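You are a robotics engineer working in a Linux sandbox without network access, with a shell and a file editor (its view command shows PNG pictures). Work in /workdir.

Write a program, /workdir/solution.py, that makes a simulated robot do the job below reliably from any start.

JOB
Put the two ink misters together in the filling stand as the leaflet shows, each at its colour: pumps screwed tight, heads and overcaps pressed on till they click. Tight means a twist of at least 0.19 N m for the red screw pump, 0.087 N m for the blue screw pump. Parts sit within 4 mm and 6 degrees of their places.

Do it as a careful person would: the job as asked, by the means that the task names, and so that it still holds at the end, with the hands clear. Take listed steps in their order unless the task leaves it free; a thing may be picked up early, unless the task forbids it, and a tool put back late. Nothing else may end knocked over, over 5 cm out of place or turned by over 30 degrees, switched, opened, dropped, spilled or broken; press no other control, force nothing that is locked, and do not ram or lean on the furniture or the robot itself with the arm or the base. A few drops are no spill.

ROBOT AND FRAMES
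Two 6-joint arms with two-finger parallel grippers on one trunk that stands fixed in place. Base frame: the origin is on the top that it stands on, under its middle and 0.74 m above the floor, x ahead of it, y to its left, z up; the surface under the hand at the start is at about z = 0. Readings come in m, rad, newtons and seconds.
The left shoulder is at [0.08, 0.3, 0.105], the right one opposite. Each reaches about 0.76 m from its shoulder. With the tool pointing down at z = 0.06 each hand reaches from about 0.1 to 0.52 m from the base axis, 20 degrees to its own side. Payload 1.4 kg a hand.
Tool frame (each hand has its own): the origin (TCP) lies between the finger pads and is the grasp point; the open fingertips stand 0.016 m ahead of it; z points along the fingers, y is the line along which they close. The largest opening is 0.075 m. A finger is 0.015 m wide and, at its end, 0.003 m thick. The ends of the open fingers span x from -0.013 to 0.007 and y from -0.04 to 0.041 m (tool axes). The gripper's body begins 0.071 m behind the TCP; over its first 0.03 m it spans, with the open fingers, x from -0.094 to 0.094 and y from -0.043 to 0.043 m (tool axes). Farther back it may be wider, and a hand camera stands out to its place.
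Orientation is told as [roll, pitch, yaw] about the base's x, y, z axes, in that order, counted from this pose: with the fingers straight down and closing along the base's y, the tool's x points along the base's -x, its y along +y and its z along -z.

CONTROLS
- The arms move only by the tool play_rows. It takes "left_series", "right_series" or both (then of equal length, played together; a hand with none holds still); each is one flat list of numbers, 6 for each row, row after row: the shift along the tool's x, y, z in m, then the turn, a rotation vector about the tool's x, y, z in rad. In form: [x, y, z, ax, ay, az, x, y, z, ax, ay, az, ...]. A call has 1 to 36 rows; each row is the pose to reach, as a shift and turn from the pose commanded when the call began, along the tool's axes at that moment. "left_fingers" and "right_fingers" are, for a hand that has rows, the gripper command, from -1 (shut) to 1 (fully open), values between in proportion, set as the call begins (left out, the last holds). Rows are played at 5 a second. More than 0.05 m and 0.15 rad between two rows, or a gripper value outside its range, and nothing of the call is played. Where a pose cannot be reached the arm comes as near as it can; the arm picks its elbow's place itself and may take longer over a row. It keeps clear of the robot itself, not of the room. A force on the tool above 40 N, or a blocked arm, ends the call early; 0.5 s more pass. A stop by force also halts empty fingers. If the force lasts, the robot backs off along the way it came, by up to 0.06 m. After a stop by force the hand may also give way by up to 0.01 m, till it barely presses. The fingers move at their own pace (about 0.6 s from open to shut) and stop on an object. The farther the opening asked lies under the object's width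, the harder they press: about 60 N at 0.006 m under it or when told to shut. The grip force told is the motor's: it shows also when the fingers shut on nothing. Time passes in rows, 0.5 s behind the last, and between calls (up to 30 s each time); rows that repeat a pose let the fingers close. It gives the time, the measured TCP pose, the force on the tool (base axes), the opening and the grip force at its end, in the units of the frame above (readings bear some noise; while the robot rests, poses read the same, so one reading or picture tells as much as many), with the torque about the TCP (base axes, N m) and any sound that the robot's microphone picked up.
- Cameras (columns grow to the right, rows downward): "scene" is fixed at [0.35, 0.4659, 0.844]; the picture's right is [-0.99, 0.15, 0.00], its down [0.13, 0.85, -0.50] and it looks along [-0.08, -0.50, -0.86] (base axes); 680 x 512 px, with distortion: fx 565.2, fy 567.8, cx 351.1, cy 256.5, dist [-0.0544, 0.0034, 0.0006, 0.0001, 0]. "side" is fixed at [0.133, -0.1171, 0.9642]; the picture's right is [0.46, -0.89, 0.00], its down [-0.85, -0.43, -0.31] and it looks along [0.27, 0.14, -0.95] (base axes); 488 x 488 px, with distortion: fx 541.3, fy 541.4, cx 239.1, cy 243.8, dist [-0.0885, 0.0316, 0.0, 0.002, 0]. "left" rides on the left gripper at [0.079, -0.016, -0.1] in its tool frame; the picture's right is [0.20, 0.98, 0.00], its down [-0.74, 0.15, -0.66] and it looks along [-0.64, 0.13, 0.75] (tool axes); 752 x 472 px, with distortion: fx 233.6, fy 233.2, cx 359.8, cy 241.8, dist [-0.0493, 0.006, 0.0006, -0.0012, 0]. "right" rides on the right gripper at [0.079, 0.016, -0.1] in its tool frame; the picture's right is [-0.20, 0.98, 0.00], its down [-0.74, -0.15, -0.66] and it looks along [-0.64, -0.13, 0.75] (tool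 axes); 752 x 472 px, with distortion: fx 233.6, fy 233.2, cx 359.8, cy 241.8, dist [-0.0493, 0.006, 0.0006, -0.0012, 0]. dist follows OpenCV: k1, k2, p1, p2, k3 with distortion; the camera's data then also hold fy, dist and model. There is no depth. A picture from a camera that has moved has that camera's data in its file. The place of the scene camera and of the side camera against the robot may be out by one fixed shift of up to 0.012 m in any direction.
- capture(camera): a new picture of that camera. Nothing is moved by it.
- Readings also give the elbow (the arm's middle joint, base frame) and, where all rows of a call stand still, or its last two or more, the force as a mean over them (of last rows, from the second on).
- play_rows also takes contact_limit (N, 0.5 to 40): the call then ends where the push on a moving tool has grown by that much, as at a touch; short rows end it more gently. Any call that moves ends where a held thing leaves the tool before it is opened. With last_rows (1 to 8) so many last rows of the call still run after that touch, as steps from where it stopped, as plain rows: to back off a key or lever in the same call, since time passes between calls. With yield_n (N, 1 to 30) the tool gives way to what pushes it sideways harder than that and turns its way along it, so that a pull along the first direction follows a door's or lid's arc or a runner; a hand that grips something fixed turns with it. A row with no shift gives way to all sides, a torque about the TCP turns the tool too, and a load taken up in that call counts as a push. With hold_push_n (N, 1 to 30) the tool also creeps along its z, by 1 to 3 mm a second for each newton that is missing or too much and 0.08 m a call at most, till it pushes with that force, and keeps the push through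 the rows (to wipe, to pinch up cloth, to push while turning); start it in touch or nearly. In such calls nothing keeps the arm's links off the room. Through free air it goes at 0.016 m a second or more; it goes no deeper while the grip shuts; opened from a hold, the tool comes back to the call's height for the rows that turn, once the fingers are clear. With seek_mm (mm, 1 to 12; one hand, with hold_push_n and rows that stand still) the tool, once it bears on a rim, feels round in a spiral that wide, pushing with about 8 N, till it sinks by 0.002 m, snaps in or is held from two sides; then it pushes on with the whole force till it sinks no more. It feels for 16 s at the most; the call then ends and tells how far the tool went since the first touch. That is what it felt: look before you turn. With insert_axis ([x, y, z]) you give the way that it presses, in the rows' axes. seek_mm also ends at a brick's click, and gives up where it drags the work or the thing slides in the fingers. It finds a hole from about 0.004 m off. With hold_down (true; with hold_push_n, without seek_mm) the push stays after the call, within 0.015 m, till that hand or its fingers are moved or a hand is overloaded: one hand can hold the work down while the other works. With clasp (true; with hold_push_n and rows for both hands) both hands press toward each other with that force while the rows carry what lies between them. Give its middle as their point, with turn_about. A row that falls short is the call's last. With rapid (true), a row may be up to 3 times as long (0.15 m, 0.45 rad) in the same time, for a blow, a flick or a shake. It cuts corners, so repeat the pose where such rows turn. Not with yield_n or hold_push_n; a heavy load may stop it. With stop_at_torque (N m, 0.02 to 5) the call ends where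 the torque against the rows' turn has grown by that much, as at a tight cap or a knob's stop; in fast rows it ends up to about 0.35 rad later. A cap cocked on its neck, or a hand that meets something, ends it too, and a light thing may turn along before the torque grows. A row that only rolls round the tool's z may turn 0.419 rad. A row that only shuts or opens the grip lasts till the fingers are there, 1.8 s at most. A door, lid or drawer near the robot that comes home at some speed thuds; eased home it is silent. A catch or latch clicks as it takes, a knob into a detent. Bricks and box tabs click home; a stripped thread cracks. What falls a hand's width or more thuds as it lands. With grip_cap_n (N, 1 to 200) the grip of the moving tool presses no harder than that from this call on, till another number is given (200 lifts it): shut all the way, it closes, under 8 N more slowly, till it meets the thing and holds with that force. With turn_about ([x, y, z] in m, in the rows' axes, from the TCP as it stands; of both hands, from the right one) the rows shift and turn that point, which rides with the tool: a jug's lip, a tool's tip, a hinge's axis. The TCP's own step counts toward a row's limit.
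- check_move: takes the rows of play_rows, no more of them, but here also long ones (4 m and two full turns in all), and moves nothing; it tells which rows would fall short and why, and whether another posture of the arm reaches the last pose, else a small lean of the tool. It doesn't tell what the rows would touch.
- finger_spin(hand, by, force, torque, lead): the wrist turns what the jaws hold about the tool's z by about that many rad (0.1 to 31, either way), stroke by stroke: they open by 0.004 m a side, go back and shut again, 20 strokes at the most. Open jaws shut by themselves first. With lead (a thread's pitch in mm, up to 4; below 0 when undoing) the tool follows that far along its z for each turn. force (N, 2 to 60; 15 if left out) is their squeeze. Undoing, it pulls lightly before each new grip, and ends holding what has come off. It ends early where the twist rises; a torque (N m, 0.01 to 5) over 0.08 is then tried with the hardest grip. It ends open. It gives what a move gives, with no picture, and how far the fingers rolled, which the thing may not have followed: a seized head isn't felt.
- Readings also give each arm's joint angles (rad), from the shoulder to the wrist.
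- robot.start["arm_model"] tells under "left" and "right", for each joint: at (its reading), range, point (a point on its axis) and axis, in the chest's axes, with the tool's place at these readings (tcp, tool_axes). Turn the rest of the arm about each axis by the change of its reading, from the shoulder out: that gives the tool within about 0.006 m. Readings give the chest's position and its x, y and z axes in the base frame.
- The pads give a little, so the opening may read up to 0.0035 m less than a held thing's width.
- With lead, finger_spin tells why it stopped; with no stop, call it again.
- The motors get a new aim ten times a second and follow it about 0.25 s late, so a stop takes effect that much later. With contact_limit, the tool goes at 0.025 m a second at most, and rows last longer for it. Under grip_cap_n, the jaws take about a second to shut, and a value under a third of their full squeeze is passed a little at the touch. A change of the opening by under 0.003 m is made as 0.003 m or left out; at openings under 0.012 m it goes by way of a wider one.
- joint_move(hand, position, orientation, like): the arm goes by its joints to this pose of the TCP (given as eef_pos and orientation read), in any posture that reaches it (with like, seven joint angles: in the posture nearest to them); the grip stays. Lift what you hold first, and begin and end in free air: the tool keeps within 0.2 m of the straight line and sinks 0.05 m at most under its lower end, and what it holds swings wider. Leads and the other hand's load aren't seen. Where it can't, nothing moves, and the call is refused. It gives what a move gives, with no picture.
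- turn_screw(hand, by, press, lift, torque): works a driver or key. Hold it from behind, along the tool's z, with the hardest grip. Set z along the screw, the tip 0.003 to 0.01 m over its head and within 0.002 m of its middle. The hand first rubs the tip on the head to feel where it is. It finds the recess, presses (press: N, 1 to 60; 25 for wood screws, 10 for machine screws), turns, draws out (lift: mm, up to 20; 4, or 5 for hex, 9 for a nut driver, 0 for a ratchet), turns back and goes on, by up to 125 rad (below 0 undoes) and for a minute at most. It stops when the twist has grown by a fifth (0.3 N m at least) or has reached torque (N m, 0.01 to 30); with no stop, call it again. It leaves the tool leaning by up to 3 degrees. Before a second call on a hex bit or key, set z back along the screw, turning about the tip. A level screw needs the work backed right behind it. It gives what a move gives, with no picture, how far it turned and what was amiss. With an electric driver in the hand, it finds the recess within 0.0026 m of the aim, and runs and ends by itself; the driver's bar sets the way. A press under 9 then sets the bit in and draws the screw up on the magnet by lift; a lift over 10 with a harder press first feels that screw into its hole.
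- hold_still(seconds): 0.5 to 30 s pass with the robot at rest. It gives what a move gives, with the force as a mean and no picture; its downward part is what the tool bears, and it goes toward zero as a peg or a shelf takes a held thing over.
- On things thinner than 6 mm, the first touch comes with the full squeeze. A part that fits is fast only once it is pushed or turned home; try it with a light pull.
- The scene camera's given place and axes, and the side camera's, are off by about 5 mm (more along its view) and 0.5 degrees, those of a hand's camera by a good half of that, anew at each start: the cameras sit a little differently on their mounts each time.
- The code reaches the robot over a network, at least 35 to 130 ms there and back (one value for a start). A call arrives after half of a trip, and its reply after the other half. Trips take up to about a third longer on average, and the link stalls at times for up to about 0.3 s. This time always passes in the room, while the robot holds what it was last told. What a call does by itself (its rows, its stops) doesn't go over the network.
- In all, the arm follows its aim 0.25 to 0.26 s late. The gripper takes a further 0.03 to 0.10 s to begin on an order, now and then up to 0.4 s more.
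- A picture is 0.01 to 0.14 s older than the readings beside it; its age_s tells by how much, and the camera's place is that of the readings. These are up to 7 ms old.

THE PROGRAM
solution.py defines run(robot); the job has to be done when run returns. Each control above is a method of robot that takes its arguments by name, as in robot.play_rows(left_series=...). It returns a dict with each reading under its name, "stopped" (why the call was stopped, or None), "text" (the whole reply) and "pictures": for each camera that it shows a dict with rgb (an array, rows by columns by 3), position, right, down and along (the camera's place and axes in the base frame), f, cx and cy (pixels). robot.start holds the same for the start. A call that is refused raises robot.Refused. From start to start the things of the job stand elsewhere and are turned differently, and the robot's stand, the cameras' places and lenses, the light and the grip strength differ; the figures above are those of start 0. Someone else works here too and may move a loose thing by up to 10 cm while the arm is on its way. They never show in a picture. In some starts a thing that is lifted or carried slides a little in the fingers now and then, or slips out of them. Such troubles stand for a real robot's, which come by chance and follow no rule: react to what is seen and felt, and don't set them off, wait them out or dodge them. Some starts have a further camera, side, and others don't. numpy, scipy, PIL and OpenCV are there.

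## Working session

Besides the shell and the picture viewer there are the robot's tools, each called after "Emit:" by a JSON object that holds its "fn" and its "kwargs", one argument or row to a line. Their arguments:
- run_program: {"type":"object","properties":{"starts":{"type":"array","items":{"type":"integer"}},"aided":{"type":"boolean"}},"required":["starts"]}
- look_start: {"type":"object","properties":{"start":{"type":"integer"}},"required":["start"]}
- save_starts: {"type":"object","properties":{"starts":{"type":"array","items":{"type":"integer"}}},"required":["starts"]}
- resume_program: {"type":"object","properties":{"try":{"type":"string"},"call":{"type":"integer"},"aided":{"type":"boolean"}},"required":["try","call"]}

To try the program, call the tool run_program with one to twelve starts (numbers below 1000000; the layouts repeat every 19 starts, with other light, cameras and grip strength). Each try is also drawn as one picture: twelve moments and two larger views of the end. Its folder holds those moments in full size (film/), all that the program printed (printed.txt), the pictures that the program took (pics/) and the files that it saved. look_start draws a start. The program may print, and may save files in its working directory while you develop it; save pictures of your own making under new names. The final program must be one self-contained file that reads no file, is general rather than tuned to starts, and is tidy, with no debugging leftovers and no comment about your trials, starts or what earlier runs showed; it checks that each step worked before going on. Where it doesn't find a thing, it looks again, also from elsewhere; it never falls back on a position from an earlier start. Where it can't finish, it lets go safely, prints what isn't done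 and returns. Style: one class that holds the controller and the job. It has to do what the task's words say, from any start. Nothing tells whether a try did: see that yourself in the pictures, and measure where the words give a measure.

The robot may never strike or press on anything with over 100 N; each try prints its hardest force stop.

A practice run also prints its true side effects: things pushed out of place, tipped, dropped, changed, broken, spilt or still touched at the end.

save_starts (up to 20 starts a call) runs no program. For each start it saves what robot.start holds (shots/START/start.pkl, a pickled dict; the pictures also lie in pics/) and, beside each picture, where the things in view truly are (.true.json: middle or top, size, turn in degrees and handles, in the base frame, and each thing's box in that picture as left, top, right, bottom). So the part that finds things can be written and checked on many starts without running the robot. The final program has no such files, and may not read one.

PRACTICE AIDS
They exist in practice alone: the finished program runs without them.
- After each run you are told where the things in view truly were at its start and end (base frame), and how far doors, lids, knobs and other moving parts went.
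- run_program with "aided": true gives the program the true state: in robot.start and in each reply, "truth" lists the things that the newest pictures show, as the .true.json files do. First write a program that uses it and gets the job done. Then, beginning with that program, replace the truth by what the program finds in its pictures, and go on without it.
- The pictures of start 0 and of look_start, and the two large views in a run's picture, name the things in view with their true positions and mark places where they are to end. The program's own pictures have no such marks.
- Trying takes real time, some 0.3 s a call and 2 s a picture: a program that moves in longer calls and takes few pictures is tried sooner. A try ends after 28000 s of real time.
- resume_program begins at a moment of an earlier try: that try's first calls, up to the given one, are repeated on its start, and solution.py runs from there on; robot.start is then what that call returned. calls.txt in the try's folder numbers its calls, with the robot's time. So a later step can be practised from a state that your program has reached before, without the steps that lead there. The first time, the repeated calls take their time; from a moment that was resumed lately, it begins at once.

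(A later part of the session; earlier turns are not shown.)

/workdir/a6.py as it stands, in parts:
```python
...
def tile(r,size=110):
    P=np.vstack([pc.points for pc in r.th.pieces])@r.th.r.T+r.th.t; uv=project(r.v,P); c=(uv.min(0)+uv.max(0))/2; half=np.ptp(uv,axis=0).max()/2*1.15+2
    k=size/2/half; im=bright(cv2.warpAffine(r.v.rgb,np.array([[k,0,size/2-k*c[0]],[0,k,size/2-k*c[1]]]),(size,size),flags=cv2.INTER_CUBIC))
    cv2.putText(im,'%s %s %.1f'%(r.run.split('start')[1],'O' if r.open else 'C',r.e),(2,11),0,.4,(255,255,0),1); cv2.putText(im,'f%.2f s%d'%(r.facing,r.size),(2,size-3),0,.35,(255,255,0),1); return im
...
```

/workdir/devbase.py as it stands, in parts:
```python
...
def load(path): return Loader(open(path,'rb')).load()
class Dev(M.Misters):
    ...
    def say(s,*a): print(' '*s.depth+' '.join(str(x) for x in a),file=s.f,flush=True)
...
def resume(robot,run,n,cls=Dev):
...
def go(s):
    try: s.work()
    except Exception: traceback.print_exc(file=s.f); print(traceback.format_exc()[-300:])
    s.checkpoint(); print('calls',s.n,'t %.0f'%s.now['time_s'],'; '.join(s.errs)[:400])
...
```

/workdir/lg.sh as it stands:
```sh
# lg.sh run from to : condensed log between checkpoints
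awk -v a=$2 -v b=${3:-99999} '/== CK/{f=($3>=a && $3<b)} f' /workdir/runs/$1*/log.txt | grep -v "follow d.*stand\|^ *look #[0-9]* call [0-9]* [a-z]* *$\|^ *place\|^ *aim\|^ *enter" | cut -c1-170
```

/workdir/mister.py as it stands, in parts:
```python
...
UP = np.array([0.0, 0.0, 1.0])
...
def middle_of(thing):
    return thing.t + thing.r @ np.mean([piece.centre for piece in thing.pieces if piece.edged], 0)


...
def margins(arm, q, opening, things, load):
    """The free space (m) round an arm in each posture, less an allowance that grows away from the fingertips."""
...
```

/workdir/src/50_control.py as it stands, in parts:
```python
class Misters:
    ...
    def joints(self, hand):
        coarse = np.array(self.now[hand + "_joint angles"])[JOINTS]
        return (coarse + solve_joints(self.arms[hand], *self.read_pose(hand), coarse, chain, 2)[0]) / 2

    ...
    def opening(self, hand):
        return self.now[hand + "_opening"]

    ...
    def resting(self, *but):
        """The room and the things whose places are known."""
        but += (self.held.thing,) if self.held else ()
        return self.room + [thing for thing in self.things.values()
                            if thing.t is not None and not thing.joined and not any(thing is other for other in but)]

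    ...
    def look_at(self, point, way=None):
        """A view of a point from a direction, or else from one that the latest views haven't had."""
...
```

```bash
cd /workdir && cat devbase.py
```

```text
import sys,pickle,time,os,traceback,functools
sys.path.insert(0,'/workdir')
import mister as M
from mister import *
np.set_printoptions(precision=1,suppress=True,linewidth=220)
KNOWN=('time_s','chest','taken','truth','head pan')+tuple(h+'_'+k for h in HANDS for k in ('eef','ori','force','mo','op','grip','joint','elb','mean'))+('left joints allow','right joints allow')
KIND={'stand':'stand','bottle':'bottle','pump':'pump','head':'head','overcap':'cap','rack':'rack'}
MID={'stand':15,'bottle':43,'pump':-16.5,'head':6.5,'cap':15.5,'rack':37}
def fmt(x):
    if isinstance(x,Record) and hasattr(x,'kind'): return name_of(x).replace(' ','_')
    if isinstance(x,Record): return '.'
    if isinstance(x,np.ndarray): return '.' if x.size>3 else str(x*1000)
    if isinstance(x,float): return '%.4g'%x
    return str(x)[:60]
class Saver(pickle.Pickler):
    def persistent_id(s,o):
        if isinstance(o,np.ndarray) and o.dtype==np.uint8 and o.ndim==3: return s.ids.get(id(o))
class Loader(pickle.Unpickler):
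    def persistent_load(s,pid):
        im=np.load(pid[0]+'.npy'); return blur(im,0.7) if pid[1] else im
def load(path): return Loader(open(path,'rb')).load()
class Dev(M.Misters):
    patience=2
    def __init__(s,robot):
        s.f=open('log.txt','w'); s.n=0; s.depth=0; s.tr={}; s.errs=[]; s.t0=time.time()
        super().__init__(robot)
    def say(s,*a): print(' '*s.depth+' '.join(str(x) for x in a),file=s.f,flush=True)
    def call(s,name,**k):
        s.n+=1
        try: r=super().call(name,**k)
        except RuntimeError: s.n-=0; raise
        for t in r.get('truth') or []: s.tr[t['name']]=t
        extra=[l for l in r['text'].split('\n') if not l.startswith(KNOWN)]
        if extra or r['stopped']: s.say('[%d %s]'%(s.n,name),r['stopped'],str(extra)[:300])
        return r
    def look(s,h,*a,**k):
        v=super().look(h,*a,**k); v.n=s.n; v.path=os.path.abspath('ck/%d'%s.n); os.makedirs('ck',exist_ok=True); np.save(v.path,v.rgb); v.truth=s.now.get('truth')
        s.say('look #%d call %d'%(v.number,s.n),h,'' if v.slack<1 else 'UNGAUGED',[name_of(t) for t in s.things.values() if t.missed==v.number] or '')
        s.dump('v%d.pkl'%v.number,dict(view=v,things=s.things,room=s.room,held=s.held))
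        return v
    def dump(s,name,d):
        os.makedirs('ck',exist_ok=True); p=Saver(open('ck/'+name,'wb')); p.ids={}
        for v in s.views:
            if hasattr(v,'path'): p.ids[id(v.rgb)]=(v.path,0); p.ids[id(v.smooth)]=(v.path,1)
        p.dump(d)
    def checkpoint(s):
        d={k:v for k,v in vars(s).items() if k not in ('robot','f')}; d['now']=dict(d['now'],pictures=None); s.dump('s%d.pkl'%s.n,d)
    def true(s,th):
        """true foot and axis in the job's frame"""
        def get(th):
            for n,t in s.tr.items():
                if KIND.get(n.split()[-1])==th.kind and (th.colour is None or n.startswith(th.colour)): return t
        t,st=get(th),s.things.get(('stand',None))
        if not t or st is None or st.t is None or not get(st): return ''
        w=(st.t-get(st)['centre'])*[1,1,0]; ax=(about(2,np.radians(t['yaw']))@about(1,np.radians(t['tilt'])))[:,2]
        return 'TRUE %s t%s y%.0f'%((np.array(t['centre'])+w-ax*MID[th.kind]/1000)*1000,t['tilt'],t['yaw'])
    def where(s,th): return '%s %s t%.1f %s'%(name_of(th),th.t*1000,np.degrees(np.arccos(np.clip(th.r[2,2],-1,1))),s.true(th))
    def st(s,h):
        p,r=s.pose(h); return 'p %s l%.0f F %s Mz %s op %.1f g%.0f'%(p*1000,np.degrees(np.arccos(-r[2,2])),np.array(s.now[h+'_force']),s.now[h+'_moment'][2],s.now[h+'_opening']*1000,s.now[h+'_grip_force'])
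    def survey(s):
        if not s.views: super().survey()
    def advance(s):
        s.checkpoint(); s.say('== CK %d t=%.0f real %.0f'%(s.n,s.now['time_s'],time.time()-s.t0),name_of(min([p for p in s.undone() if p.kind==s.undone()[0].kind],key=lambda p:p.put_off)))
        try: super().advance()
        except (TypeError,ValueError,KeyError,IndexError,AttributeError,NameError) as e: s.say(traceback.format_exc()); s.errs.append('%d:CRASH %r'%(s.n,e)); raise
        except RuntimeError as e: s.say('!! ',e); s.errs.append('%d:%s'%(s.n,e)); assert len(s.errs)<s.patience,'patience'; raise
    def check_hold(s,view):
        h=s.held; t0,r0,seen=h.t,h.r,h.seen; del FITS[:]; super().check_hold(view)
        s.say('hold',*(['SLID',(h.t-t0)*1000,np.degrees(turn_of(h.r@r0.T))] if np.linalg.norm(h.t-t0)>0.001 or np.linalg.norm(turn_of(h.r@r0.T))>0.02 else []),'sup',' '.join('%.2f'%f.support for f in FITS),'/%d'%FITS[0].expected,s.where(carried(h,*view.tool)))
    def follow(s,th,view):
        t0=th.t; del FITS[:]
        try: super().follow(th,view)
        finally: s.say('follow d',(th.t-t0)*1000,'sup',' '.join('%.2f'%f.support for f in FITS),s.where(th))
    def inspect(s,h,th):
        try: super().inspect(h,th)
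        finally: s.say('inspect sup %.2f/%d'%(FITS[-1].support,FITS[-1].expected),s.where(th),s.rel(th))
    def rel(s,th):
        if th.kind!='pump' or not s.tr: return ''
        y=(s.tr[th.colour+' screw pump']['yaw']-s.tr[th.colour+' spray bottle']['yaw'])%360; y0=vars(th).setdefault('y0',y)
        return 'REL %d'%((y-y0+180)%360-180)
    def candidate(s,th):
        f=super().candidate(th); s.say('cand',name_of(th),f and (f.t*1000,'%.2f/%d'%(f.support,f.expected),f.crossed)); return f
    def link_arms(s):
        s.checkpoint(); r=super().link_arms(); s.say('link',r,s.n); return r
    def find(s,th):
        super().find(th); s.say('found',s.where(th))
    def place(s,h,goal,*a):
        n=s.n; super().place(h,goal,*a); s.say('place',s.n-n,'calls err',(s.pose(h)[0]-true_chain(s.arms[h],goal)[0])*1000)
    def glide(s,h,p,r,*a,**k):
        super().glide(h,p,r,*a,**k); s.say('glide',s.n,'err',(s.pose(h)[0]-p)*1000,s.st(h))
FITS=[]
_fit=M.fit_thing
def fit_thing(*a,**k):
    f=_fit(*a,**k); FITS.append(f); del FITS[:-8]; return f
M.fit_thing=fit_thing
def traced(name,state):
    base=getattr(M.Misters,name)
    def f(s,*a,**k):
        if not state: s.say(name,*map(fmt,a))
        s.depth+=1
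        try: r=base(s,*a,**k)
        finally: s.depth-=1
        if state: s.say(name,s.n,*map(fmt,a),*([] if r is None else ['->',fmt(r)]),s.st(a[0]))
        return r
    setattr(Dev,name,f)
for n in 'tug nudge pick put set_aside aim enter press_home screw tell_ends look_at sweep recover release'.split():
    if hasattr(M.Misters,n): traced(n,0)
for n in 'grip swing push fly stroke'.split(): traced(n,1)
def resume(robot,run,n,cls=Dev):
    s=cls.__new__(cls); s.robot=robot; s.f=open('log.txt','w'); vars(s).update(load('/workdir/runs/%s/ck/s%d.pkl'%(run,n))); s.depth=0; s.t0=time.time(); s.errs=[]
    for th in list(s.things.values())+s.room:
        if not (th.kind=='bottle'): th.pieces=SHAPES[th.kind]
        if not hasattr(th,'tried'): th.tried=th.troubles; th.put_off=0; th.clicked=th is s.current and s.clicked
    for th in list(s.things.values())+s.room: vars(th).setdefault('joined',False)
    if len(s.room)==4: s.room.insert(2,make_thing('leaflet',None,s.room[1].t))
    vars(s).pop('undone',None); vars(s).setdefault('sweeps',1)
    return s
def go(s):
    try: s.work()
    except Exception: traceback.print_exc(file=s.f); print(traceback.format_exc()[-300:])
    s.checkpoint(); print('calls',s.n,'t %.0f'%s.now['time_s'],'; '.join(s.errs)[:400])
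import re,random
class Drop(Dev):
    """opens the fingers on the way, to practise what follows a slip"""
    def plan(s,n,kinds=None):
        seed=int(re.search(r'start(\d+)',os.getcwd())[1]); g=random.Random(seed)
        keys=g.sample([k for k in product(PARTS,HOLES) if not kinds or k[0] in kinds],n)
        s.drops={k:(g.choice(['lift','carry','carry']),g.uniform(0.1,1)) for k in keys}; s.phase=None; s.say('DROPS',s.drops)
        M.ENTRIES['pump'][1]=M.ENTRIES['pump'][1][:5]+(0.02 if seed%2 else 0.0017,)
    def pick(s,part):
        s.phase='lift'
        try: super().pick(part)
        finally: s.phase=None
    def carry(s,stance):
        s.phase='carry'
        try: super().carry(stance)
        finally: s.phase=None
    def play(s,hand,postures,**o):
        key=s.held and (s.held.thing.kind,s.held.thing.colour)
        if key and hand==s.held.hand and not o and key in s.drops and s.drops[key][0]==s.phase:
            ph,f=s.drops.pop(key); f=0.4+0.6*f if ph=='lift' else f
            super().play(hand,postures[:max(1,int(f*len(postures)))])
            s.say('DROP',key,ph,'%.2f'%f,s.st(hand)); s.errs.append('DROP %s %s %s'%(key[1],key[0],ph)); s.patience+=1
            s.grip(hand,s.held.width+0.012); s.grip(hand,0,20); s.arms[hand].adrift=True
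            raise RuntimeError('dropped')
        super().play(hand,postures,**o)
class Biased(Dev):
    """aims the narrow entries off by a fixed amount, to practise the retries"""
    def aim(s,hand,part,z,tolerance,height=0.0,offset=(0,0,0)):
        if s.held and tolerance<0.001 and part.colour=='blue':
            a=random.Random(re.search(r'start(\d+)',os.getcwd())[1]+part.kind).uniform(0,6.283)
            offset=np.asarray(offset,float)+{'bottle':0.0018,'pump':0.0015,'head':0.0013,'cap':0.0015}[part.kind]*np.array([np.cos(a),np.sin(a),0])
        return super().aim(hand,part,z,tolerance,height,offset)
```

```bash
cd /workdir && cat > solution.py <<'EOF'
import sys; sys.path.insert(0,'/workdir')
from devbase import *
class T(Dev):
    def approach(s,hand,goal,opening):
        openings, q = np.linspace(s.opening(hand), opening, 12), np.tile(s.joints(hand), (12, 1))
        m=margins(s.arms[hand], q, openings, s.resting(), s.load(hand))
        s.say('APPROACH',hand,'%.1f -> %.1f'%(openings[0]*1000,opening*1000),'m0 %.1f min %.1f'%(m[0]*1000,m.min()*1000))
        super().approach(hand,goal,opening)
    def press_home(s,part):
        s.look_at(middle_of(part),UP); super().press_home(part)
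    def screw(s,part):
        s.look_at(middle_of(part),UP); super().screw(part)
def run(robot):
    s=T(robot); s.patience=12; go(s)
EOF
```

```text
(no output)
```

Emit:
{"fn": "run_program", "kwargs": {
  "starts": [88,1100],
  "aided": true
}}

```text
start 88: the program ran to its end; ended at 1630 s after 599 calls; force stops 0; side effects: none; picture: runs/108_start88/film.png
truly, at the start (base frame, m): filling stand middle [0.294, 0.094, 0.023], turned -20.0 degrees; red spray bottle middle [0.439, 0.13, 0.051], turned -59.0 degrees; blue spray bottle middle [0.415, 0.356, 0.051], turned 101.0 degrees; red screw pump middle [0.425, -0.123, 0.066], turned -90.0 degrees; red spray head middle [0.346, -0.001, 0.015], turned -10.0 degrees; red overcap middle [0.348, 0.306, 0.021], turned -67.0 degrees; blue screw pump middle [0.425, -0.057, 0.066], turned -90.0 degrees; blue spray head middle [0.345, 0.201, 0.015], turned -63.0 degrees; blue overcap middle [0.432, 0.016, 0.021], turned 178.0 degrees; mister project board middle [0.355, 0.15, 0.004], turned -90.0 degrees; pump rack middle [0.425, -0.09, 0.045], turned -90.0 degrees; mister leaflet middle [0.625, 0.15, 0.133], turned -90.0 degrees; folded teal t-shirt middle [0.326, -0.654, 0.01], turned -91.0 degrees; folded teal t-shirt middle [0.321, -0.659, 0.03], turned -89.0 degrees
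truly, at the end (base frame, m): filling stand middle [0.294, 0.094, 0.023], turned -20.0 degrees; red spray bottle middle [0.253, 0.117, 0.055], turned 107.0 degrees; blue spray bottle middle [0.34, 0.085, 0.055], turned -100.0 degrees; red screw pump middle [0.253, 0.117, 0.072], turned 135.0 degrees; red overcap middle [0.253, 0.117, 0.12], turned 116.0 degrees; blue screw pump middle [0.34, 0.085, 0.072], turned 118.0 degrees; blue spray head middle [0.34, 0.085, 0.121], turned -61.0 degrees; blue overcap middle [0.34, 0.085, 0.12], turned 84.0 degrees; mister project board middle [0.355, 0.15, 0.004], turned -90.0 degrees; folded teal t-shirt middle [0.321, -0.659, 0.03], turned -89.0 degrees; pump rack middle [0.425, -0.09, 0.045], turned -90.0 degrees; folded teal t-shirt middle [0.326, -0.654, 0.01], turned -91.0 degrees; mister leaflet middle [0.625, 0.15, 0.133], turned -90.0 degrees
Both misters are put together.
calls 599 t 1630 434:the red bottle isn't seen where it was

start 1100: the program ran to its end; ended at 1513 s after 593 calls; force stops 0; side effects: none; picture: runs/108_start1100/film.png
truly, at the start (base frame, m): filling stand middle [0.255, 0.089, 0.023], turned 176.0 degrees; red spray bottle middle [0.423, 0.078, 0.051], turned 14.0 degrees; blue spray bottle middle [0.383, 0.02, 0.051], turned -166.0 degrees; red screw pump middle [0.375, -0.223, 0.066], turned -90.0 degrees; red spray head middle [0.268, -0.124, 0.015], turned 155.0 degrees; red overcap middle [0.327, 0.215, 0.021], turned 149.0 degrees; blue screw pump middle [0.375, -0.157, 0.066], turned -90.0 degrees; blue spray head middle [0.275, 0.18, 0.015], turned -90.0 degrees; blue overcap middle [0.353, -0.086, 0.021], turned -178.0 degrees; pump rack middle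 [0.375, -0.19, 0.045], turned -90.0 degrees; mister project board middle [0.305, 0.05, 0.004], turned -90.0 degrees; mister leaflet middle [0.575, 0.05, 0.133], turned -90.0 degrees
truly, at the end (base frame, m): filling stand middle [0.255, 0.089, 0.023], turned 176.0 degrees; red spray bottle middle [0.301, 0.078, 0.055], turned -155.0 degrees; blue spray bottle middle [0.21, 0.084, 0.055], turned -59.0 degrees; red screw pump middle [0.301, 0.078, 0.072], turned 149.0 degrees; red spray head middle [0.301, 0.078, 0.121], turned 174.0 degrees; red overcap middle [0.301, 0.078, 0.12], turned 74.0 degrees; blue screw pump middle [0.21, 0.084, 0.072], turned 179.0 degrees; blue spray head middle [0.21, 0.084, 0.121], turned -109.0 degrees; blue overcap middle [0.21, 0.084, 0.12], turned -74.0 degrees; pump rack middle [0.375, -0.19, 0.045], turned -90.0 degrees; mister project board middle [0.305, 0.05, 0.004], turned -90.0 degrees; folded teal t-shirt middle [0.271, -0.759, 0.03], turned -89.0 degrees; folded teal t-shirt middle [0.276, -0.754, 0.01], turned -91.0 degrees; mister leaflet middle [0.575, 0.05, 0.133], turned -90.0 degrees
Both misters are put together.
calls 593 t 1513 83:the right arm was stopped: stopped in row 7 (right hand): the held thing left the tool; the commanded pose is now the measured one; 107:the right arm was stopped: stopped in row 9 (right hand): the held thing left the tool; the commanded pose is now the measured one
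```

```bash
cd /workdir && cp cand_v103.py solution.py && for r in 108_start88 108_start1100; do echo == $r; grep -A3 APPROACH runs/$r/log.txt | grep -v "^--" | cut -c1-130 | grep "APPROACH\|grip\|fly" ; grep -c look runs/$r/log.txt; grep "link" runs/$r/log.txt; done
```

```text
== 108_start88
 APPROACH left 75.0 -> 50.0 m0 21.2 min 21.2
 grip 39 left 0.05 200 p [257.8 368.  163.2] l3 F [-0.7  0.1  0.3] Mz -0.02 op 50.0 g0
 fly 40 right . p [ 258.9 -345.8  160.4] l4 F [1.2 0.2 0.1] Mz 0.0 op 75.0 g0
 fly 41 left . p [430.1 140.6 134.7] l21 F [-0.6  0.2  0.1] Mz -0.04 op 50.0 g0
 APPROACH left 50.3 -> 50.0 m0 17.8 min 17.8
 grip 74 left 0.05 200 p [253.  124.4 131.2] l19 F [-1.7  0.6 -1.6] Mz 0.04 op 50.3 g0
 fly 75 left . p [407.5 364.3 134.3] l21 F [0.2 0.5 0.8] Mz 0.03 op 50.3 g0
 APPROACH right 75.0 -> 35.0 m0 21.2 min 21.2
 grip 104 right 0.035 200 p [ 257.  -346.8  161.8] l4 F [-0.2 -0.1  0.9] Mz 0.03 op 35.0 g0
 fly 105 left . p [258.1 369.5 165.4] l4 F [ 0.8 -0.2  0.9] Mz -0.01 op 49.8 g0
 fly 106 right . p [ 409.5 -120.1  185.3] l29 F [-2.2 -1.9 -1.4] Mz 0.01 op 35.0 g0
 APPROACH left 49.8 -> 46.0 m0 21.2 min 21.2
 grip 172 left 0.046 200 p [251.7 130.3 161.7] l17 F [-0.3  1.3 -0.5] Mz -0.03 op 45.8 g0
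 fly 173 left . p [246.9 130.2 158.5] l15 F [-1.5  2.4 -1.2] Mz -0.04 op 45.8 g0
 APPROACH right 43.3 -> 35.0 m0 21.2 min 21.2
 grip 233 right 0.035 200 p [ 256.5 -344.2  164.1] l5 F [-0.3  0.6  0.3] Mz -0.01 op 35.1 g0
 fly 234 left . p [257.3 373.7 166.2] l4 F [1.3 0.  1.6] Mz 0.03 op 46.1 g0
 fly 235 right . p [408.4 -56.6 190.4] l29 F [-1.9 -2.3 -1.9] Mz 0.06 op 35.1 g0
 APPROACH left 46.1 -> 46.0 m0 21.2 min 21.2
 grip 273 left 0.046 200 p [336.3  97.3 162.5] l17 F [-1.4  1.1 -1.3] Mz -0.05 op 46.1 g0
 fly 274 left . p [331.9  98.2 159. ] l15 F [-0.9  1.  -1.3] Mz 0.0 op 46.1 g0
 APPROACH left 46.2 -> 30.0 m0 21.2 min 21.2
 grip 335 left 0.03 200 p [331.8  94.8 157.3] l15 F [-0.6  1.2 -0.4] Mz 0.03 op 30.2 g0
 fly 336 left . p [344.9  13.3  69.5] l10 F [-0.2 -0.4  0.6] Mz 0.02 op 30.2 g0
 APPROACH left 30.1 -> 30.0 m0 20.7 min 20.7
 grip 380 left 0.03 200 p [251.1 127.  163.2] l9 F [-1.8  1.3 -0.6] Mz 0.0 op 30.1 g0
 fly 381 left . p [339.5 214.7  65.3] l10 F [-0.1 -0.6  0.5] Mz 0.05 op 30.1 g0
 APPROACH left 29.8 -> 41.5 m0 21.2 min 21.2
 grip 409 left 0.0415 200 p [322.7 251.8 143. ] l33 F [ 0.8 -2.   0.6] Mz -0.05 op 41.9 g0
 fly 410 left . p [344.5 312.8  82.9] l10 F [ 0.1 -1.1  0.2] Mz 0.05 op 41.9 g0
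 APPROACH left 33.6 -> 50.0 m0 21.2 min 21.2
 grip 451 left 0.05 200 p [264.5 202.5 138.5] l33 F [-0.2  0.4 -0.7] Mz -0.02 op 49.6 g0
 fly 452 left . p [250.7 126.4 128.2] l19 F [ 0.5 -1.1  0.8] Mz 0.04 op 49.6 g0
 APPROACH left 49.6 -> 41.5 m0 18.9 min 15.1
 grip 469 left 0.0415 200 p [241.9 125.5 152. ] l34 F [-0.5 -0.2  1.2] Mz 0.0 op 41.6 g0
 fly 470 left . p [304.6 244.1  79.1] l19 F [-1.3 -0.6  1. ] Mz 0.0 op 41.6 g0
 APPROACH left 41.2 -> 0.0 m0 21.2 min 21.2
 grip 503 left 0 20 p [253.  122.5 177.8] l17 F [ 1.7 -0.9  0.8] Mz -0.06 op 0.0 g0
 fly 504 left . p [246.6 129.7 183.8] l19 F [ 0.3 -0.9  1. ] Mz -0.01 op 0.0 g0
 APPROACH left 49.7 -> 47.0 m0 21.2 min 21.2
 grip 518 left 0.047 200 p [246.2 129.3 184.2] l19 F [-1.   1.2 -1.8] Mz -0.02 op 46.8 g0
 fly 519 left . p [426.6  30.1  82.2] l40 F [ 0.  -0.1  1.5] Mz 0.0 op 46.8 g0
 APPROACH left 46.8 -> 41.5 m0 21.2 min 21.2
 grip 545 left 0.0415 200 p [289.6 262.1 141.3] l34 F [-0.7 -0.5 -1. ] Mz 0.02 op 41.7 g0
 fly 546 left . p [320.4 217.   81.5] l9 F [-0.2 -0.2  0.9] Mz -0.04 op 41.7 g0
 APPROACH left 41.3 -> 0.0 m0 21.2 min 21.2
 grip 580 left 0 20 p [342.2  94.1 178.9] l18 F [-1.4  1.6 -1.5] Mz -0.01 op 0.0 g0
 fly 581 left . p [335.2 100.3 180.9] l19 F [ 1.6 -2.   1.5] Mz 0.0 op 0.0 g0
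181
link True 38
== 108_start1100
 APPROACH right 75.0 -> 50.0 m0 21.2 min 21.2
 grip 39 right 0.05 200 p [ 268.1 -369.1  162.6] l2 F [1.6 0.  1.2] Mz 0.02 op 49.9 g0
 fly 40 right . p [425.9  62.3 126.7] l30 F [-0.3 -0.2  0.8] Mz 0.01 op 49.9 g0
 APPROACH right 50.1 -> 50.0 m0 15.0 min 15.0
 grip 71 right 0.05 200 p [302.6  64.9 125.5] l29 F [-1.2 -2.3 -0.9] Mz -0.02 op 50.1 g0
 fly 72 right . p [387.    6.6 135.9] l21 F [-0.3  0.7  1.4] Mz -0.01 op 50.1 g0
 APPROACH right 50.3 -> 42.0 m0 21.2 min 21.2
 grip 91 right 0.042 200 p [ 259.8 -369.1  167.6] l3 F [ 0.3 -1.1  0.4] Mz -0.04 op 42.1 g0
 fly 92 left . p [272.6 346.4 166.6] l10 F [ 0.5 -0.1  1.2] Mz 0.0 op 75.0 g0
 fly 93 right . p [461.5  46.5  91. ] l40 F [ 0.3 -0.4  0.9] Mz -0.01 op 42.1 g0
 APPROACH right 42.4 -> 42.0 m0 21.2 min 21.2
 grip 115 right 0.042 200 p [ 265.3 -368.5  166.3] l2 F [1.2 0.7 0.7] Mz -0.01 op 42.4 g0
 fly 116 left . p [276.3 344.1 166. ] l10 F [ 1.2 -0.5  1.4] Mz -0.03 op 75.0 g0
 fly 117 right . p [459.3  51.   86.9] l50 F [ 0.3 -0.1  0.6] Mz 0.04 op 42.4 g0
 APPROACH left 75.0 -> 50.0 m0 21.2 min 21.2
 grip 146 left 0.05 200 p [ 241.4 -104.9  153.4] l34 F [-0.8  1.3 -0.4] Mz -0.01 op 49.9 g0
 fly 147 left . p [ 253.6 -164.    98.2] l41 F [-0.1 -0.4  1.5] Mz 0.03 op 49.9 g0
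 APPROACH right 50.3 -> 35.0 m0 21.2 min 21.2
 grip 178 right 0.035 200 p [ 262.6 -369.3  165.8] l2 F [-1.  -0.2 -0.3] Mz -0.01 op 35.2 g0
 fly 179 left . p [267.4 347.9 159.1] l9 F [ 0.5 -0.6 -0.5] Mz 0.05 op 49.6 g0
 fly 180 right . p [ 368.8 -239.5  183.2] l29 F [-1.6 -1.2 -1.4] Mz 0.03 op 35.2 g0
 APPROACH left 49.6 -> 46.0 m0 21.2 min 21.2
 grip 216 left 0.046 200 p [308.7  64.7 166.4] l18 F [-2.   2.1 -2.4] Mz -0.02 op 45.6 g0
 fly 217 left . p [305.2  67.6 163.1] l15 F [-2.2  1.3 -2.4] Mz -0.02 op 45.6 g0
 APPROACH right 42.9 -> 43.0 m0 21.2 min 21.2
 grip 287 right 0.043 200 p [ 260.7 -369.   163.3] l2 F [ 0.3  0.2 -0.2] Mz -0.01 op 42.9 g0
 fly 288 left . p [269.3 353.3 164.7] l9 F [0.9 0.4 2. ] Mz 0.02 op 46.0 g0
 fly 289 right . p [ 372.9 -175.1  187.9] l19 F [-2.7 -1.7 -1.9] Mz 0.01 op 42.9 g0
 APPROACH left 46.0 -> 46.0 m0 21.2 min 21.2
 grip 328 left 0.046 200 p [266.  353.  162.8] l9 F [-0.3  1.   0.6] Mz -0.02 op 46.0 g0
 fly 329 right . p [ 265.1 -369.8  167.2] l2 F [1.9 0.8 0.4] Mz -0.02 op 43.2 g0
 fly 330 left . p [211.2  75.9 157.4] l14 F [-1.3  2.1 -1.2] Mz -0.02 op 46.0 g0
 APPROACH right 43.2 -> 22.0 m0 21.2 min 21.2
 grip 393 right 0.022 200 p [ 264.7 -146.   158.2] l17 F [1.3 0.8 1.5] Mz 0.0 op 22.2 g0
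 fly 394 right . p [ 270.9 -135.9   64.2] l20 F [0.9 0.1 1.6] Mz 0.01 op 22.2 g0
 APPROACH left 45.4 -> 30.0 m0 21.2 min 21.2
 grip 424 left 0.03 200 p [265.5 350.5 163.7] l8 F [1.6 0.6 1.4] Mz 0.0 op 29.5 g0
 fly 425 right . p [ 266.3 -367.6  166. ] l2 F [1.5 0.1 0.2] Mz -0.06 op 30.3 g0
 fly 426 left . p [277.3 170.2  65.5] l10 F [ 0.5 -0.7  0.6] Mz -0.01 op 29.5 g0
 APPROACH left 30.4 -> 41.5 m0 21.2 min 21.2
 grip 452 left 0.0415 200 p [214.8  75.8 163.1] l9 F [-0.8  0.8 -1.5] Mz 0.03 op 41.4 g0
 fly 453 left . p [329.6 204.1  80. ] l11 F [ 0.8 -0.6  0.6] Mz 0.01 op 41.4 g0
 APPROACH left 41.5 -> 0.0 m0 21.2 min 21.2
 grip 497 left 0 20 p [315.   65.1 186.2] l19 F [-0.5  0.6 -0.2] Mz 0.05 op 0.0 g0
 fly 498 left . p [309.2  71.2 185.5] l21 F [ 1.6 -1.5  1.5] Mz -0.05 op 0.0 g0
 APPROACH right 30.3 -> 47.0 m0 21.2 min 21.2
 grip 513 right 0.047 200 p [ 261.7 -370.7  165.8] l2 F [ 0.   0.  -0.4] Mz 0.0 op 47.3 g0
 fly 514 left . p [271.3 352.3 163.9] l10 F [0.4 0.3 0.9] Mz 0.02 op 50.3 g0
 fly 515 right . p [360.9 -94.7  81. ] l1 F [0.5 0.8 0.6] Mz -0.02 op 47.3 g0
 APPROACH right 46.8 -> 41.5 m0 21.2 min 21.2
 grip 544 right 0.0415 200 p [ 259.4 -370.5  165. ] l2 F [ 0.1  0.5 -1.6] Mz -0.06 op 41.8 g0
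 fly 545 left . p [270.6 350.1 166.3] l10 F [1.1 0.3 0.6] Mz 0.0 op 50.3 g0
 fly 546 right . p [ 246.3 -149.    79.8] l9 F [-0.2 -1.   1.1] Mz -0.05 op 41.8 g0
 APPROACH right 41.8 -> 0.0 m0 21.2 min 21.2
 grip 580 right 0 20 p [218.6  80.1 180.6] l19 F [-1.5  0.2  0.3] Mz 0.0 op 0.0 g41
 fly 581 right . p [215.6  71.8 178.2] l19 F [0.4 3.1 2. ] Mz -0.03 op 0.0 g41
176
link True 38
```

```bash
cd /workdir && sh lg.sh 108_start88 405 470 | cut -c1-200
```

```text
== CK 406 t=1066 real 897 blue head
== CK 406 t=1066 real 897 red cap
tell_ends red_cap
 look_at [350.1 299.9  21. ] [ 361.  -818.3  447.2]
  fly 407 left . p [322.4 251.2 143.3] l33 F [ 1.1 -1.4  1. ] Mz -0.03 op 29.8 g0
 follow d [-2.4 -1.  -0. ] sup 0.90 red cap [334.3 329.   21. ] t90.0 TRUE [354.4 320.6  20. ] t90 y-156
== CK 408 t=1070 real 900 red cap
pick red_cap
 APPROACH left 29.8 -> 41.5 m0 21.2 min 21.2
 grip 409 left 0.0415 200 p [322.7 251.8 143. ] l33 F [ 0.8 -2.   0.6] Mz -0.05 op 41.9 g0
 fly 410 left . p [344.5 312.8  82.9] l10 F [ 0.1 -1.1  0.2] Mz 0.05 op 41.9 g0
 follow d [-0.6 -0.  -0. ] sup 0.90 red cap [333.8 329.   21. ] t90.0 TRUE [354.4 320.6  20. ] t90 y-156
 glide 412 err [-0.  -1.3 -0.6] p [340.9 311.5  57.1] l10 F [0.2 0.1 0. ] Mz -0.02 op 41.9 g0
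 follow d [-0.2  0.1 -0. ] sup 0.90 red cap [333.6 329.1  21. ] t90.0 TRUE [354.4 320.6  20. ] t90 y-156
 glide 416 err [-0.8  0.  -0.2] p [339.3 312.7  28.9] l10 F [ 0.9 -1.4  0.9] Mz -0.01 op 41.9 g0
 follow d [-0.   0.1 -0. ] sup 0.86 red cap [333.5 329.2  21. ] t90.0 TRUE [354.4 320.6  20. ] t90 y-156
 grip 418 left 0 12 p [339.3 312.8  28.3] l10 F [0.8 0.5 1.1] Mz -0.06 op 25.1 g14
 glide 420 err [ 1.4  0.4 -0.8] p [340.7 313.2  73.1] l10 F [ 0.5  0.1 -0.8] Mz 0.05 op 25.1 g15
== CK 420 t=1100 real 920 red cap
put
 fly 421 left . p [249.2 134.4 167.7] l79 F [1.4 0.1 1. ] Mz 0.04 op 24.8 g13
   hold SLID [ 3.2 -0.1 -0.3] [-0.   0.1 -0. ] sup 0.44 0.47 0.62 0.60 0.34 0.28 /35 red cap [247.3 126.2 147.6] t1.0 TRUE [249.3 126.  151.5] t1 y109
   follow d [-1.4 -1.  -0. ] sup 0.70 red bottle [248.9 125.2  12.1] t0.1 TRUE [251.2 126.3  12. ] t0 y106
   glide 423 err [-1.  -0.3  6.3] p [247.4 133.3 160. ] l81 F [ 0.7 -0.2  1.1] Mz 0.04 op 24.8 g13
   hold sup 0.59 0.56 0.62 0.60 0.35 0.26 /34 red cap [250.  127.7 133.6] t2.0 TRUE [250.4 126.8 136.5] t2 y109
   follow d [1.5 1.  0. ] sup 0.73 red bottle [250.4 126.2  12.1] t0.0 TRUE [251.2 126.3  12. ] t0 y106
  swing 428 left [19.2 -0.1 10. ] 0.01361 p [251.7 133.3 138.1] l79 F [-0.8  0.3 -0.3] Mz -0.01 op 24.8 g14
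   hold sup 0.48 0.46 0.52 0.48 0.32 0.27 /34 red cap [252.1 127.5 117.6] t3.0 TRUE [253.5 125.5 120.5] t3 y109
   follow d [-0.1  0.9  0. ] sup 0.79 red bottle [250.2 127.1  12.1] t0.0 TRUE [251.2 126.3  12. ] t0 y106
   hold sup 0.57 0.54 0.58 0.59 0.38 0.35 /34 red cap [251.  121.4 114.6] t2.0 TRUE [248.3 124.  119.5] t1 y109
   follow d [0. 0. 0.] sup 0.36 0.36 0.78 red bottle [250.2 127.1  12.1] t0.0 TRUE [250.2 126.3  12. ] t0 y107
!!  the red bottle isn't seen where it was
recover
 glide 435 err [-2.1 -0.9  3.3] p [245.4 132.3 170.1] l81 F [-0.4 -0.8 -1.3] Mz 0.03 op 24.8 g13
== CK 435 t=1159 real 973 red cap
cand red bottle (array([252. , 125.5,  12. ]), '0.29/158', False)
look_at [250.3 127.1  91.8]
 fly 436 left . p [226.5 148.3 182.6] l34 F [1.5 0.  0.5] Mz -0.01 op 24.6 g12
cand red bottle (array([251.9, 123.9,  10.6]), '0.66/277', True)
found red bottle [251.9 123.9  10.6] t0.4 TRUE [250.2 125.9  12. ] t0 y107
set_aside
 fly 438 left . p [305.4 238.6  77.4] l9 F [ 0.3 -0.4  1.3] Mz -0.04 op 24.6 g13
 hold SLID [-1.8 -0.3 -1.2] [0.  0.3 0.1] sup 0.57 0.57 0.72 0.73 0.73 0.28 /33 red cap [306.  220.9  71.5] t89.6 TRUE [290.7 237.8  68. ] t90 y4
 glide 440 err [ 2.4 -0.8 -1.1] p [304.3 238.1  46.3] l10 F [ 0.1 -0.2  0.7] Mz 0.0 op 24.6 g13
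 hold sup 0.72 0.72 /33 red cap [302.9 220.1  42. ] t90.1 TRUE [286.8 235.8  39.3] t91 y8
 glide 444 err [-1.6 -0.9  3.1] p [301.1 238.3  29.6] l10 F [-1.6  1.4  6. ] Mz 0.01 op 24.6 g13
 release
  grip 445 left 0.0335 p [301.  238.1  30.1] l10 F [ 1.  -0.3  0. ] Mz 0.03 op 33.6 g0
  glide 446 err [ 1.5 -0.2  0.6] p [302.5 237.9  73. ] l10 F [-0.3  0.  -1.7] Mz -0.02 op 33.6 g0
== CK 446 t=1196 real 1015 red bottle
cand red cap (array([252.4, 123.5, 104. ]), '0.00/0', False)
look_at [301.4 234.6  23.9]
 fly 447 left . p [274.3 279.2 146.9] l33 F [1.4 0.3 1.2] Mz 0.0 op 33.6 g0
 look #121 call 448 left  ['red cap']
cand red cap (array([302.8, 222.4,  21. ]), '0.89/60', False)
look_at [302.7 237.8  21. ]
 fly 449 left . p [263.8 202.3 138.4] l33 F [-1.2  2.1 -1. ] Mz -0.06 op 33.6 g0
cand red cap (array([303. , 221.9,  21. ]), '0.93/120', True)
found red cap [303.  221.9  21. ] t90.0 TRUE [287.7 236.9  20. ] t90 y0
pick red_bottle
 APPROACH left 33.6 -> 50.0 m0 21.2 min 21.2
 grip 451 left 0.05 200 p [264.5 202.5 138.5] l33 F [-0.2  0.4 -0.7] Mz -0.02 op 49.6 g0
 fly 452 left . p [250.7 126.4 128.2] l19 F [ 0.5 -1.1  0.8] Mz 0.04 op 49.6 g0
 follow d [-1.1  2.3 -0. ] sup 0.81 red bottle [250.8 126.2  10.6] t0.4 TRUE [250.2 125.9  12. ] t0 y107
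 follow d [ 0.   0.1 -0. ] sup 0.80 red bottle [250.9 126.4  10.5] t0.4 TRUE [250.2 125.9  12. ] t0 y107
 glide 458 err [-1.1  0.1 -1. ] p [249.1 127.1  71.3] l19 F [-0.4  0.4  0.5] Mz 0.03 op 49.6 g0
 follow d [ 0.7 -0.3  0. ] sup 0.79 red bottle [251.6 126.   10.6] t0.4 TRUE [250.2 125.9  12. ] t0 y107
 grip 460 left 0 20 p [248.9 127.   69.7] l19 F [ 0.8 -0.3  2.3] Mz 0.01 op 33.6 g16
 glide 462 err [-0.2 -0.5 -1.3] p [246.5 127.8  71.6] l20 F [ 3.1 -1.9  0.3] Mz 0.0 op 33.6 g16
 release
  grip 463 left 0.05 p [245.6 128.9  71.5] l19 F [ 1.  -0.9 -0.4] Mz 0.02 op 49.6 g0
  glide 464 err [1.5 0.  0.7] p [247.1 128.9 128. ] l20 F [-1.5  0.8 -0.9] Mz -0.04 op 49.6 g0
== CK 464 t=1245 real 1050 red bottle
cand red bottle (array([249.9, 127.3,  12. ]), '0.00/0', False)
look_at [249.7 126.8  92.4]
 fly 465 left . p [247.6 134.7 149.1] l33 F [ 1.1 -1.1  0.9] Mz 0.04 op 49.6 g0
 look #127 call 466 left  ['red bottle']
cand red bottle (array([248.6, 127.6,  12.1]), '0.85/128', False)
look_at [248.4 128.   91.8]
 fly 467 left . p [241.2 125.6 152.1] l34 F [1.7 0.3 1.4] Mz -0.01 op 49.6 g0
cand red bottle (array([248.1, 127.5,  12.3]), '0.90/259', True)
found red bottle [248.1 127.5  12.3] t0.1 TRUE [248.2 126.9  12. ] t0 y107
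== CK 468 t=1253 real 1057 red cap
tell_ends red_cap
== CK 468 t=1253 real 1057 red cap
pick red_cap
 APPROACH left 49.6 -> 41.5 m0 18.9 min 15.1
 grip 469 left 0.0415 200 p [241.9 125.5 152. ] l34 F [-0.5 -0.2  1.2] Mz 0.0 op 41.6 g0
 fly 470 left . p [304.6 244.1  79.1] l19 F [-1.3 -0.6  1. ] Mz 0.0 op 41.6 g0
 follow d [-0.1  0.2 -0. ] sup 0.91 red cap [302.9 222.1  21. ] t90.0 TRUE [287.7 236.9  20. ] t90 y0
 glide 472 err [-0.2 -1.6 -1.6] p [303.6 240.5  55.8] l20 F [-0.3  1.2  1.3] Mz -0.01 op 41.6 g0
 follow d [ 0.  -0.1 -0. ] sup 0.91 red cap [302.9 222.   21. ] t90.0 TRUE [287.7 236.9  20. ] t90 y0
 glide 477 err [-0.4 -0.4 -0.2] p [302.3 241.6  28.2] l20 F [-0.5  0.3  1. ] Mz 0.02 op 41.6 g0
 follow d [ 0.1  0.  -0. ] sup 0.88 red cap [303.1 222.   21. ] t90.0 TRUE [287.7 236.9  20. ] t90 y0
 grip 479 left 0 12 p [301.3 241.8  25.5] l20 F [ 0.5 -0.3  1. ] Mz -0.01 op 25.3 g9
 glide 481 err [-0.9 -1.1 -1. ] p [300.4 240.7  72.5] l20 F [-0.7  0.5 -1. ] Mz -0.04 op 25.3 g8
```

```bash
cd /workdir && grep -n -B12 -A3 "grip [0-9]* [a-z]* 0 20 .* op 2[0-9]" runs/106_start88/log.txt | cut -c1-170 | tail -40; cat res.sh
```

```text
712- inspect sup 0.70/58 red cap [248.5 127.7 103. ] t2.3 TRUE [249.3 127.2 105.5] t0 y102 
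713-!!  the red bottle isn't seen where it was
714-recover
715-== CK 518 t=1321 real 1143 red cap
716-cand red bottle (array([332., -98.,  25.]), '0.40/24', False)
717-look_at [249.2 127.7  91.7]
718- fly 519 left . p [240.8 135.9 147.6] l33 F [ 0.8 -0.5  0.2] Mz -0.03 op 41.6 g0
719- look #153 call 520 left  
720-cand red bottle (array([249.3, 127.3,  12. ]), '0.66/127', True)
721-follow d [-0.2  0.1  0. ] sup 0.93 stand [289.1 104.3   8. ] t0.0 TRUE [289.1 104.3   8. ] t0 y-20
722-found red bottle [249.3 127.3  12. ] t0.0 TRUE [249.1 127.3  12. ] t0 y102
723-press_home red_cap
724: grip 521 left 0 20 p [242.2 134.8 148.1] l33 F [ 0.8 -0.1  1.4] Mz -0.01 op 23.2 g16
725- fly 522 left . p [248.  129.6 180.5] l21 F [-1.7  1.1 -1.8] Mz 0.01 op 23.2 g16
726- aim left red_cap 0.134 0.001
727-  look #154 call 523 left  
cat > /workdir/solution.py <<F
import sys; sys.path.insert(0,'/workdir')
from devbase import *
def run(robot):
    s=resume(robot,'$1',$2); s.patience=${3:-2}; go(s)
F
```

```bash
cd /workdir && cat > solution.py <<'EOF'
import sys; sys.path.insert(0,'/workdir')
from devbase import *
class T(Dev):
    def approach(s,hand,goal,opening):
        openings, q = np.linspace(s.opening(hand), opening, 12), np.tile(s.joints(hand), (12, 1))
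        m=margins(s.arms[hand], q, openings, s.resting(), s.load(hand))
        s.say('APPROACH',hand,'%.1f -> %.1f'%(openings[0]*1000,opening*1000),'m0 %.1f min %.1f'%(m[0]*1000,m.min()*1000))
        super().approach(hand,goal,opening)
def run(robot):
    s=resume(robot,'106_start88',518,T); s.linked=True; s.patience=6; go(s)
EOF
```

```text
(no output)
```

Emit:
{"fn": "resume_program", "kwargs": {
  "try": "106_start88",
  "call": 518,
  "aided": true
}}

```text
start 88: the program ran to its end; ended at 1758 s after 130 calls; force stops 0; side effects: none; picture: runs/109_start88/film.png
truly, at the start (base frame, m): filling stand middle [0.294, 0.094, 0.023], turned -20.0 degrees; red spray bottle middle [0.439, 0.13, 0.051], turned -59.0 degrees; blue spray bottle middle [0.415, 0.356, 0.051], turned 101.0 degrees; red screw pump middle [0.425, -0.123, 0.066], turned -90.0 degrees; red spray head middle [0.346, -0.001, 0.015], turned -10.0 degrees; red overcap middle [0.348, 0.306, 0.021], turned -67.0 degrees; blue screw pump middle [0.425, -0.057, 0.066], turned -90.0 degrees; blue spray head middle [0.345, 0.201, 0.015], turned -63.0 degrees; blue overcap middle [0.432, 0.016, 0.021], turned 178.0 degrees; mister project board middle [0.355, 0.15, 0.004], turned -90.0 degrees; pump rack middle [0.425, -0.09, 0.045], turned -90.0 degrees; mister leaflet middle [0.625, 0.15, 0.133], turned -90.0 degrees; folded teal t-shirt middle [0.326, -0.654, 0.01], turned -91.0 degrees; folded teal t-shirt middle [0.321, -0.659, 0.03], turned -89.0 degrees
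truly, at the end (base frame, m): filling stand middle [0.294, 0.094, 0.023], turned -20.0 degrees; red spray bottle middle [0.255, 0.117, 0.055], turned 102.0 degrees; blue spray bottle middle [0.339, 0.084, 0.055], turned -126.0 degrees; red screw pump middle [0.255, 0.117, 0.072], turned 136.0 degrees; red overcap middle [0.255, 0.117, 0.12], turned 102.0 degrees; blue screw pump middle [0.339, 0.084, 0.072], turned 113.0 degrees; blue spray head middle [0.339, 0.084, 0.121], turned -57.0 degrees; blue overcap middle [0.339, 0.084, 0.12], turned 58.0 degrees; mister project board middle [0.355, 0.15, 0.004], turned -90.0 degrees; folded teal t-shirt middle [0.321, -0.659, 0.03], turned -89.0 degrees; folded teal t-shirt middle [0.326, -0.654, 0.01], turned -91.0 degrees; pump rack middle [0.425, -0.09, 0.045], turned -90.0 degrees; mister leaflet middle [0.625, 0.15, 0.133], turned -90.0 degrees
Both misters are put together.
calls 648 t 1758 607:the blue cap doesn't come over its place
```

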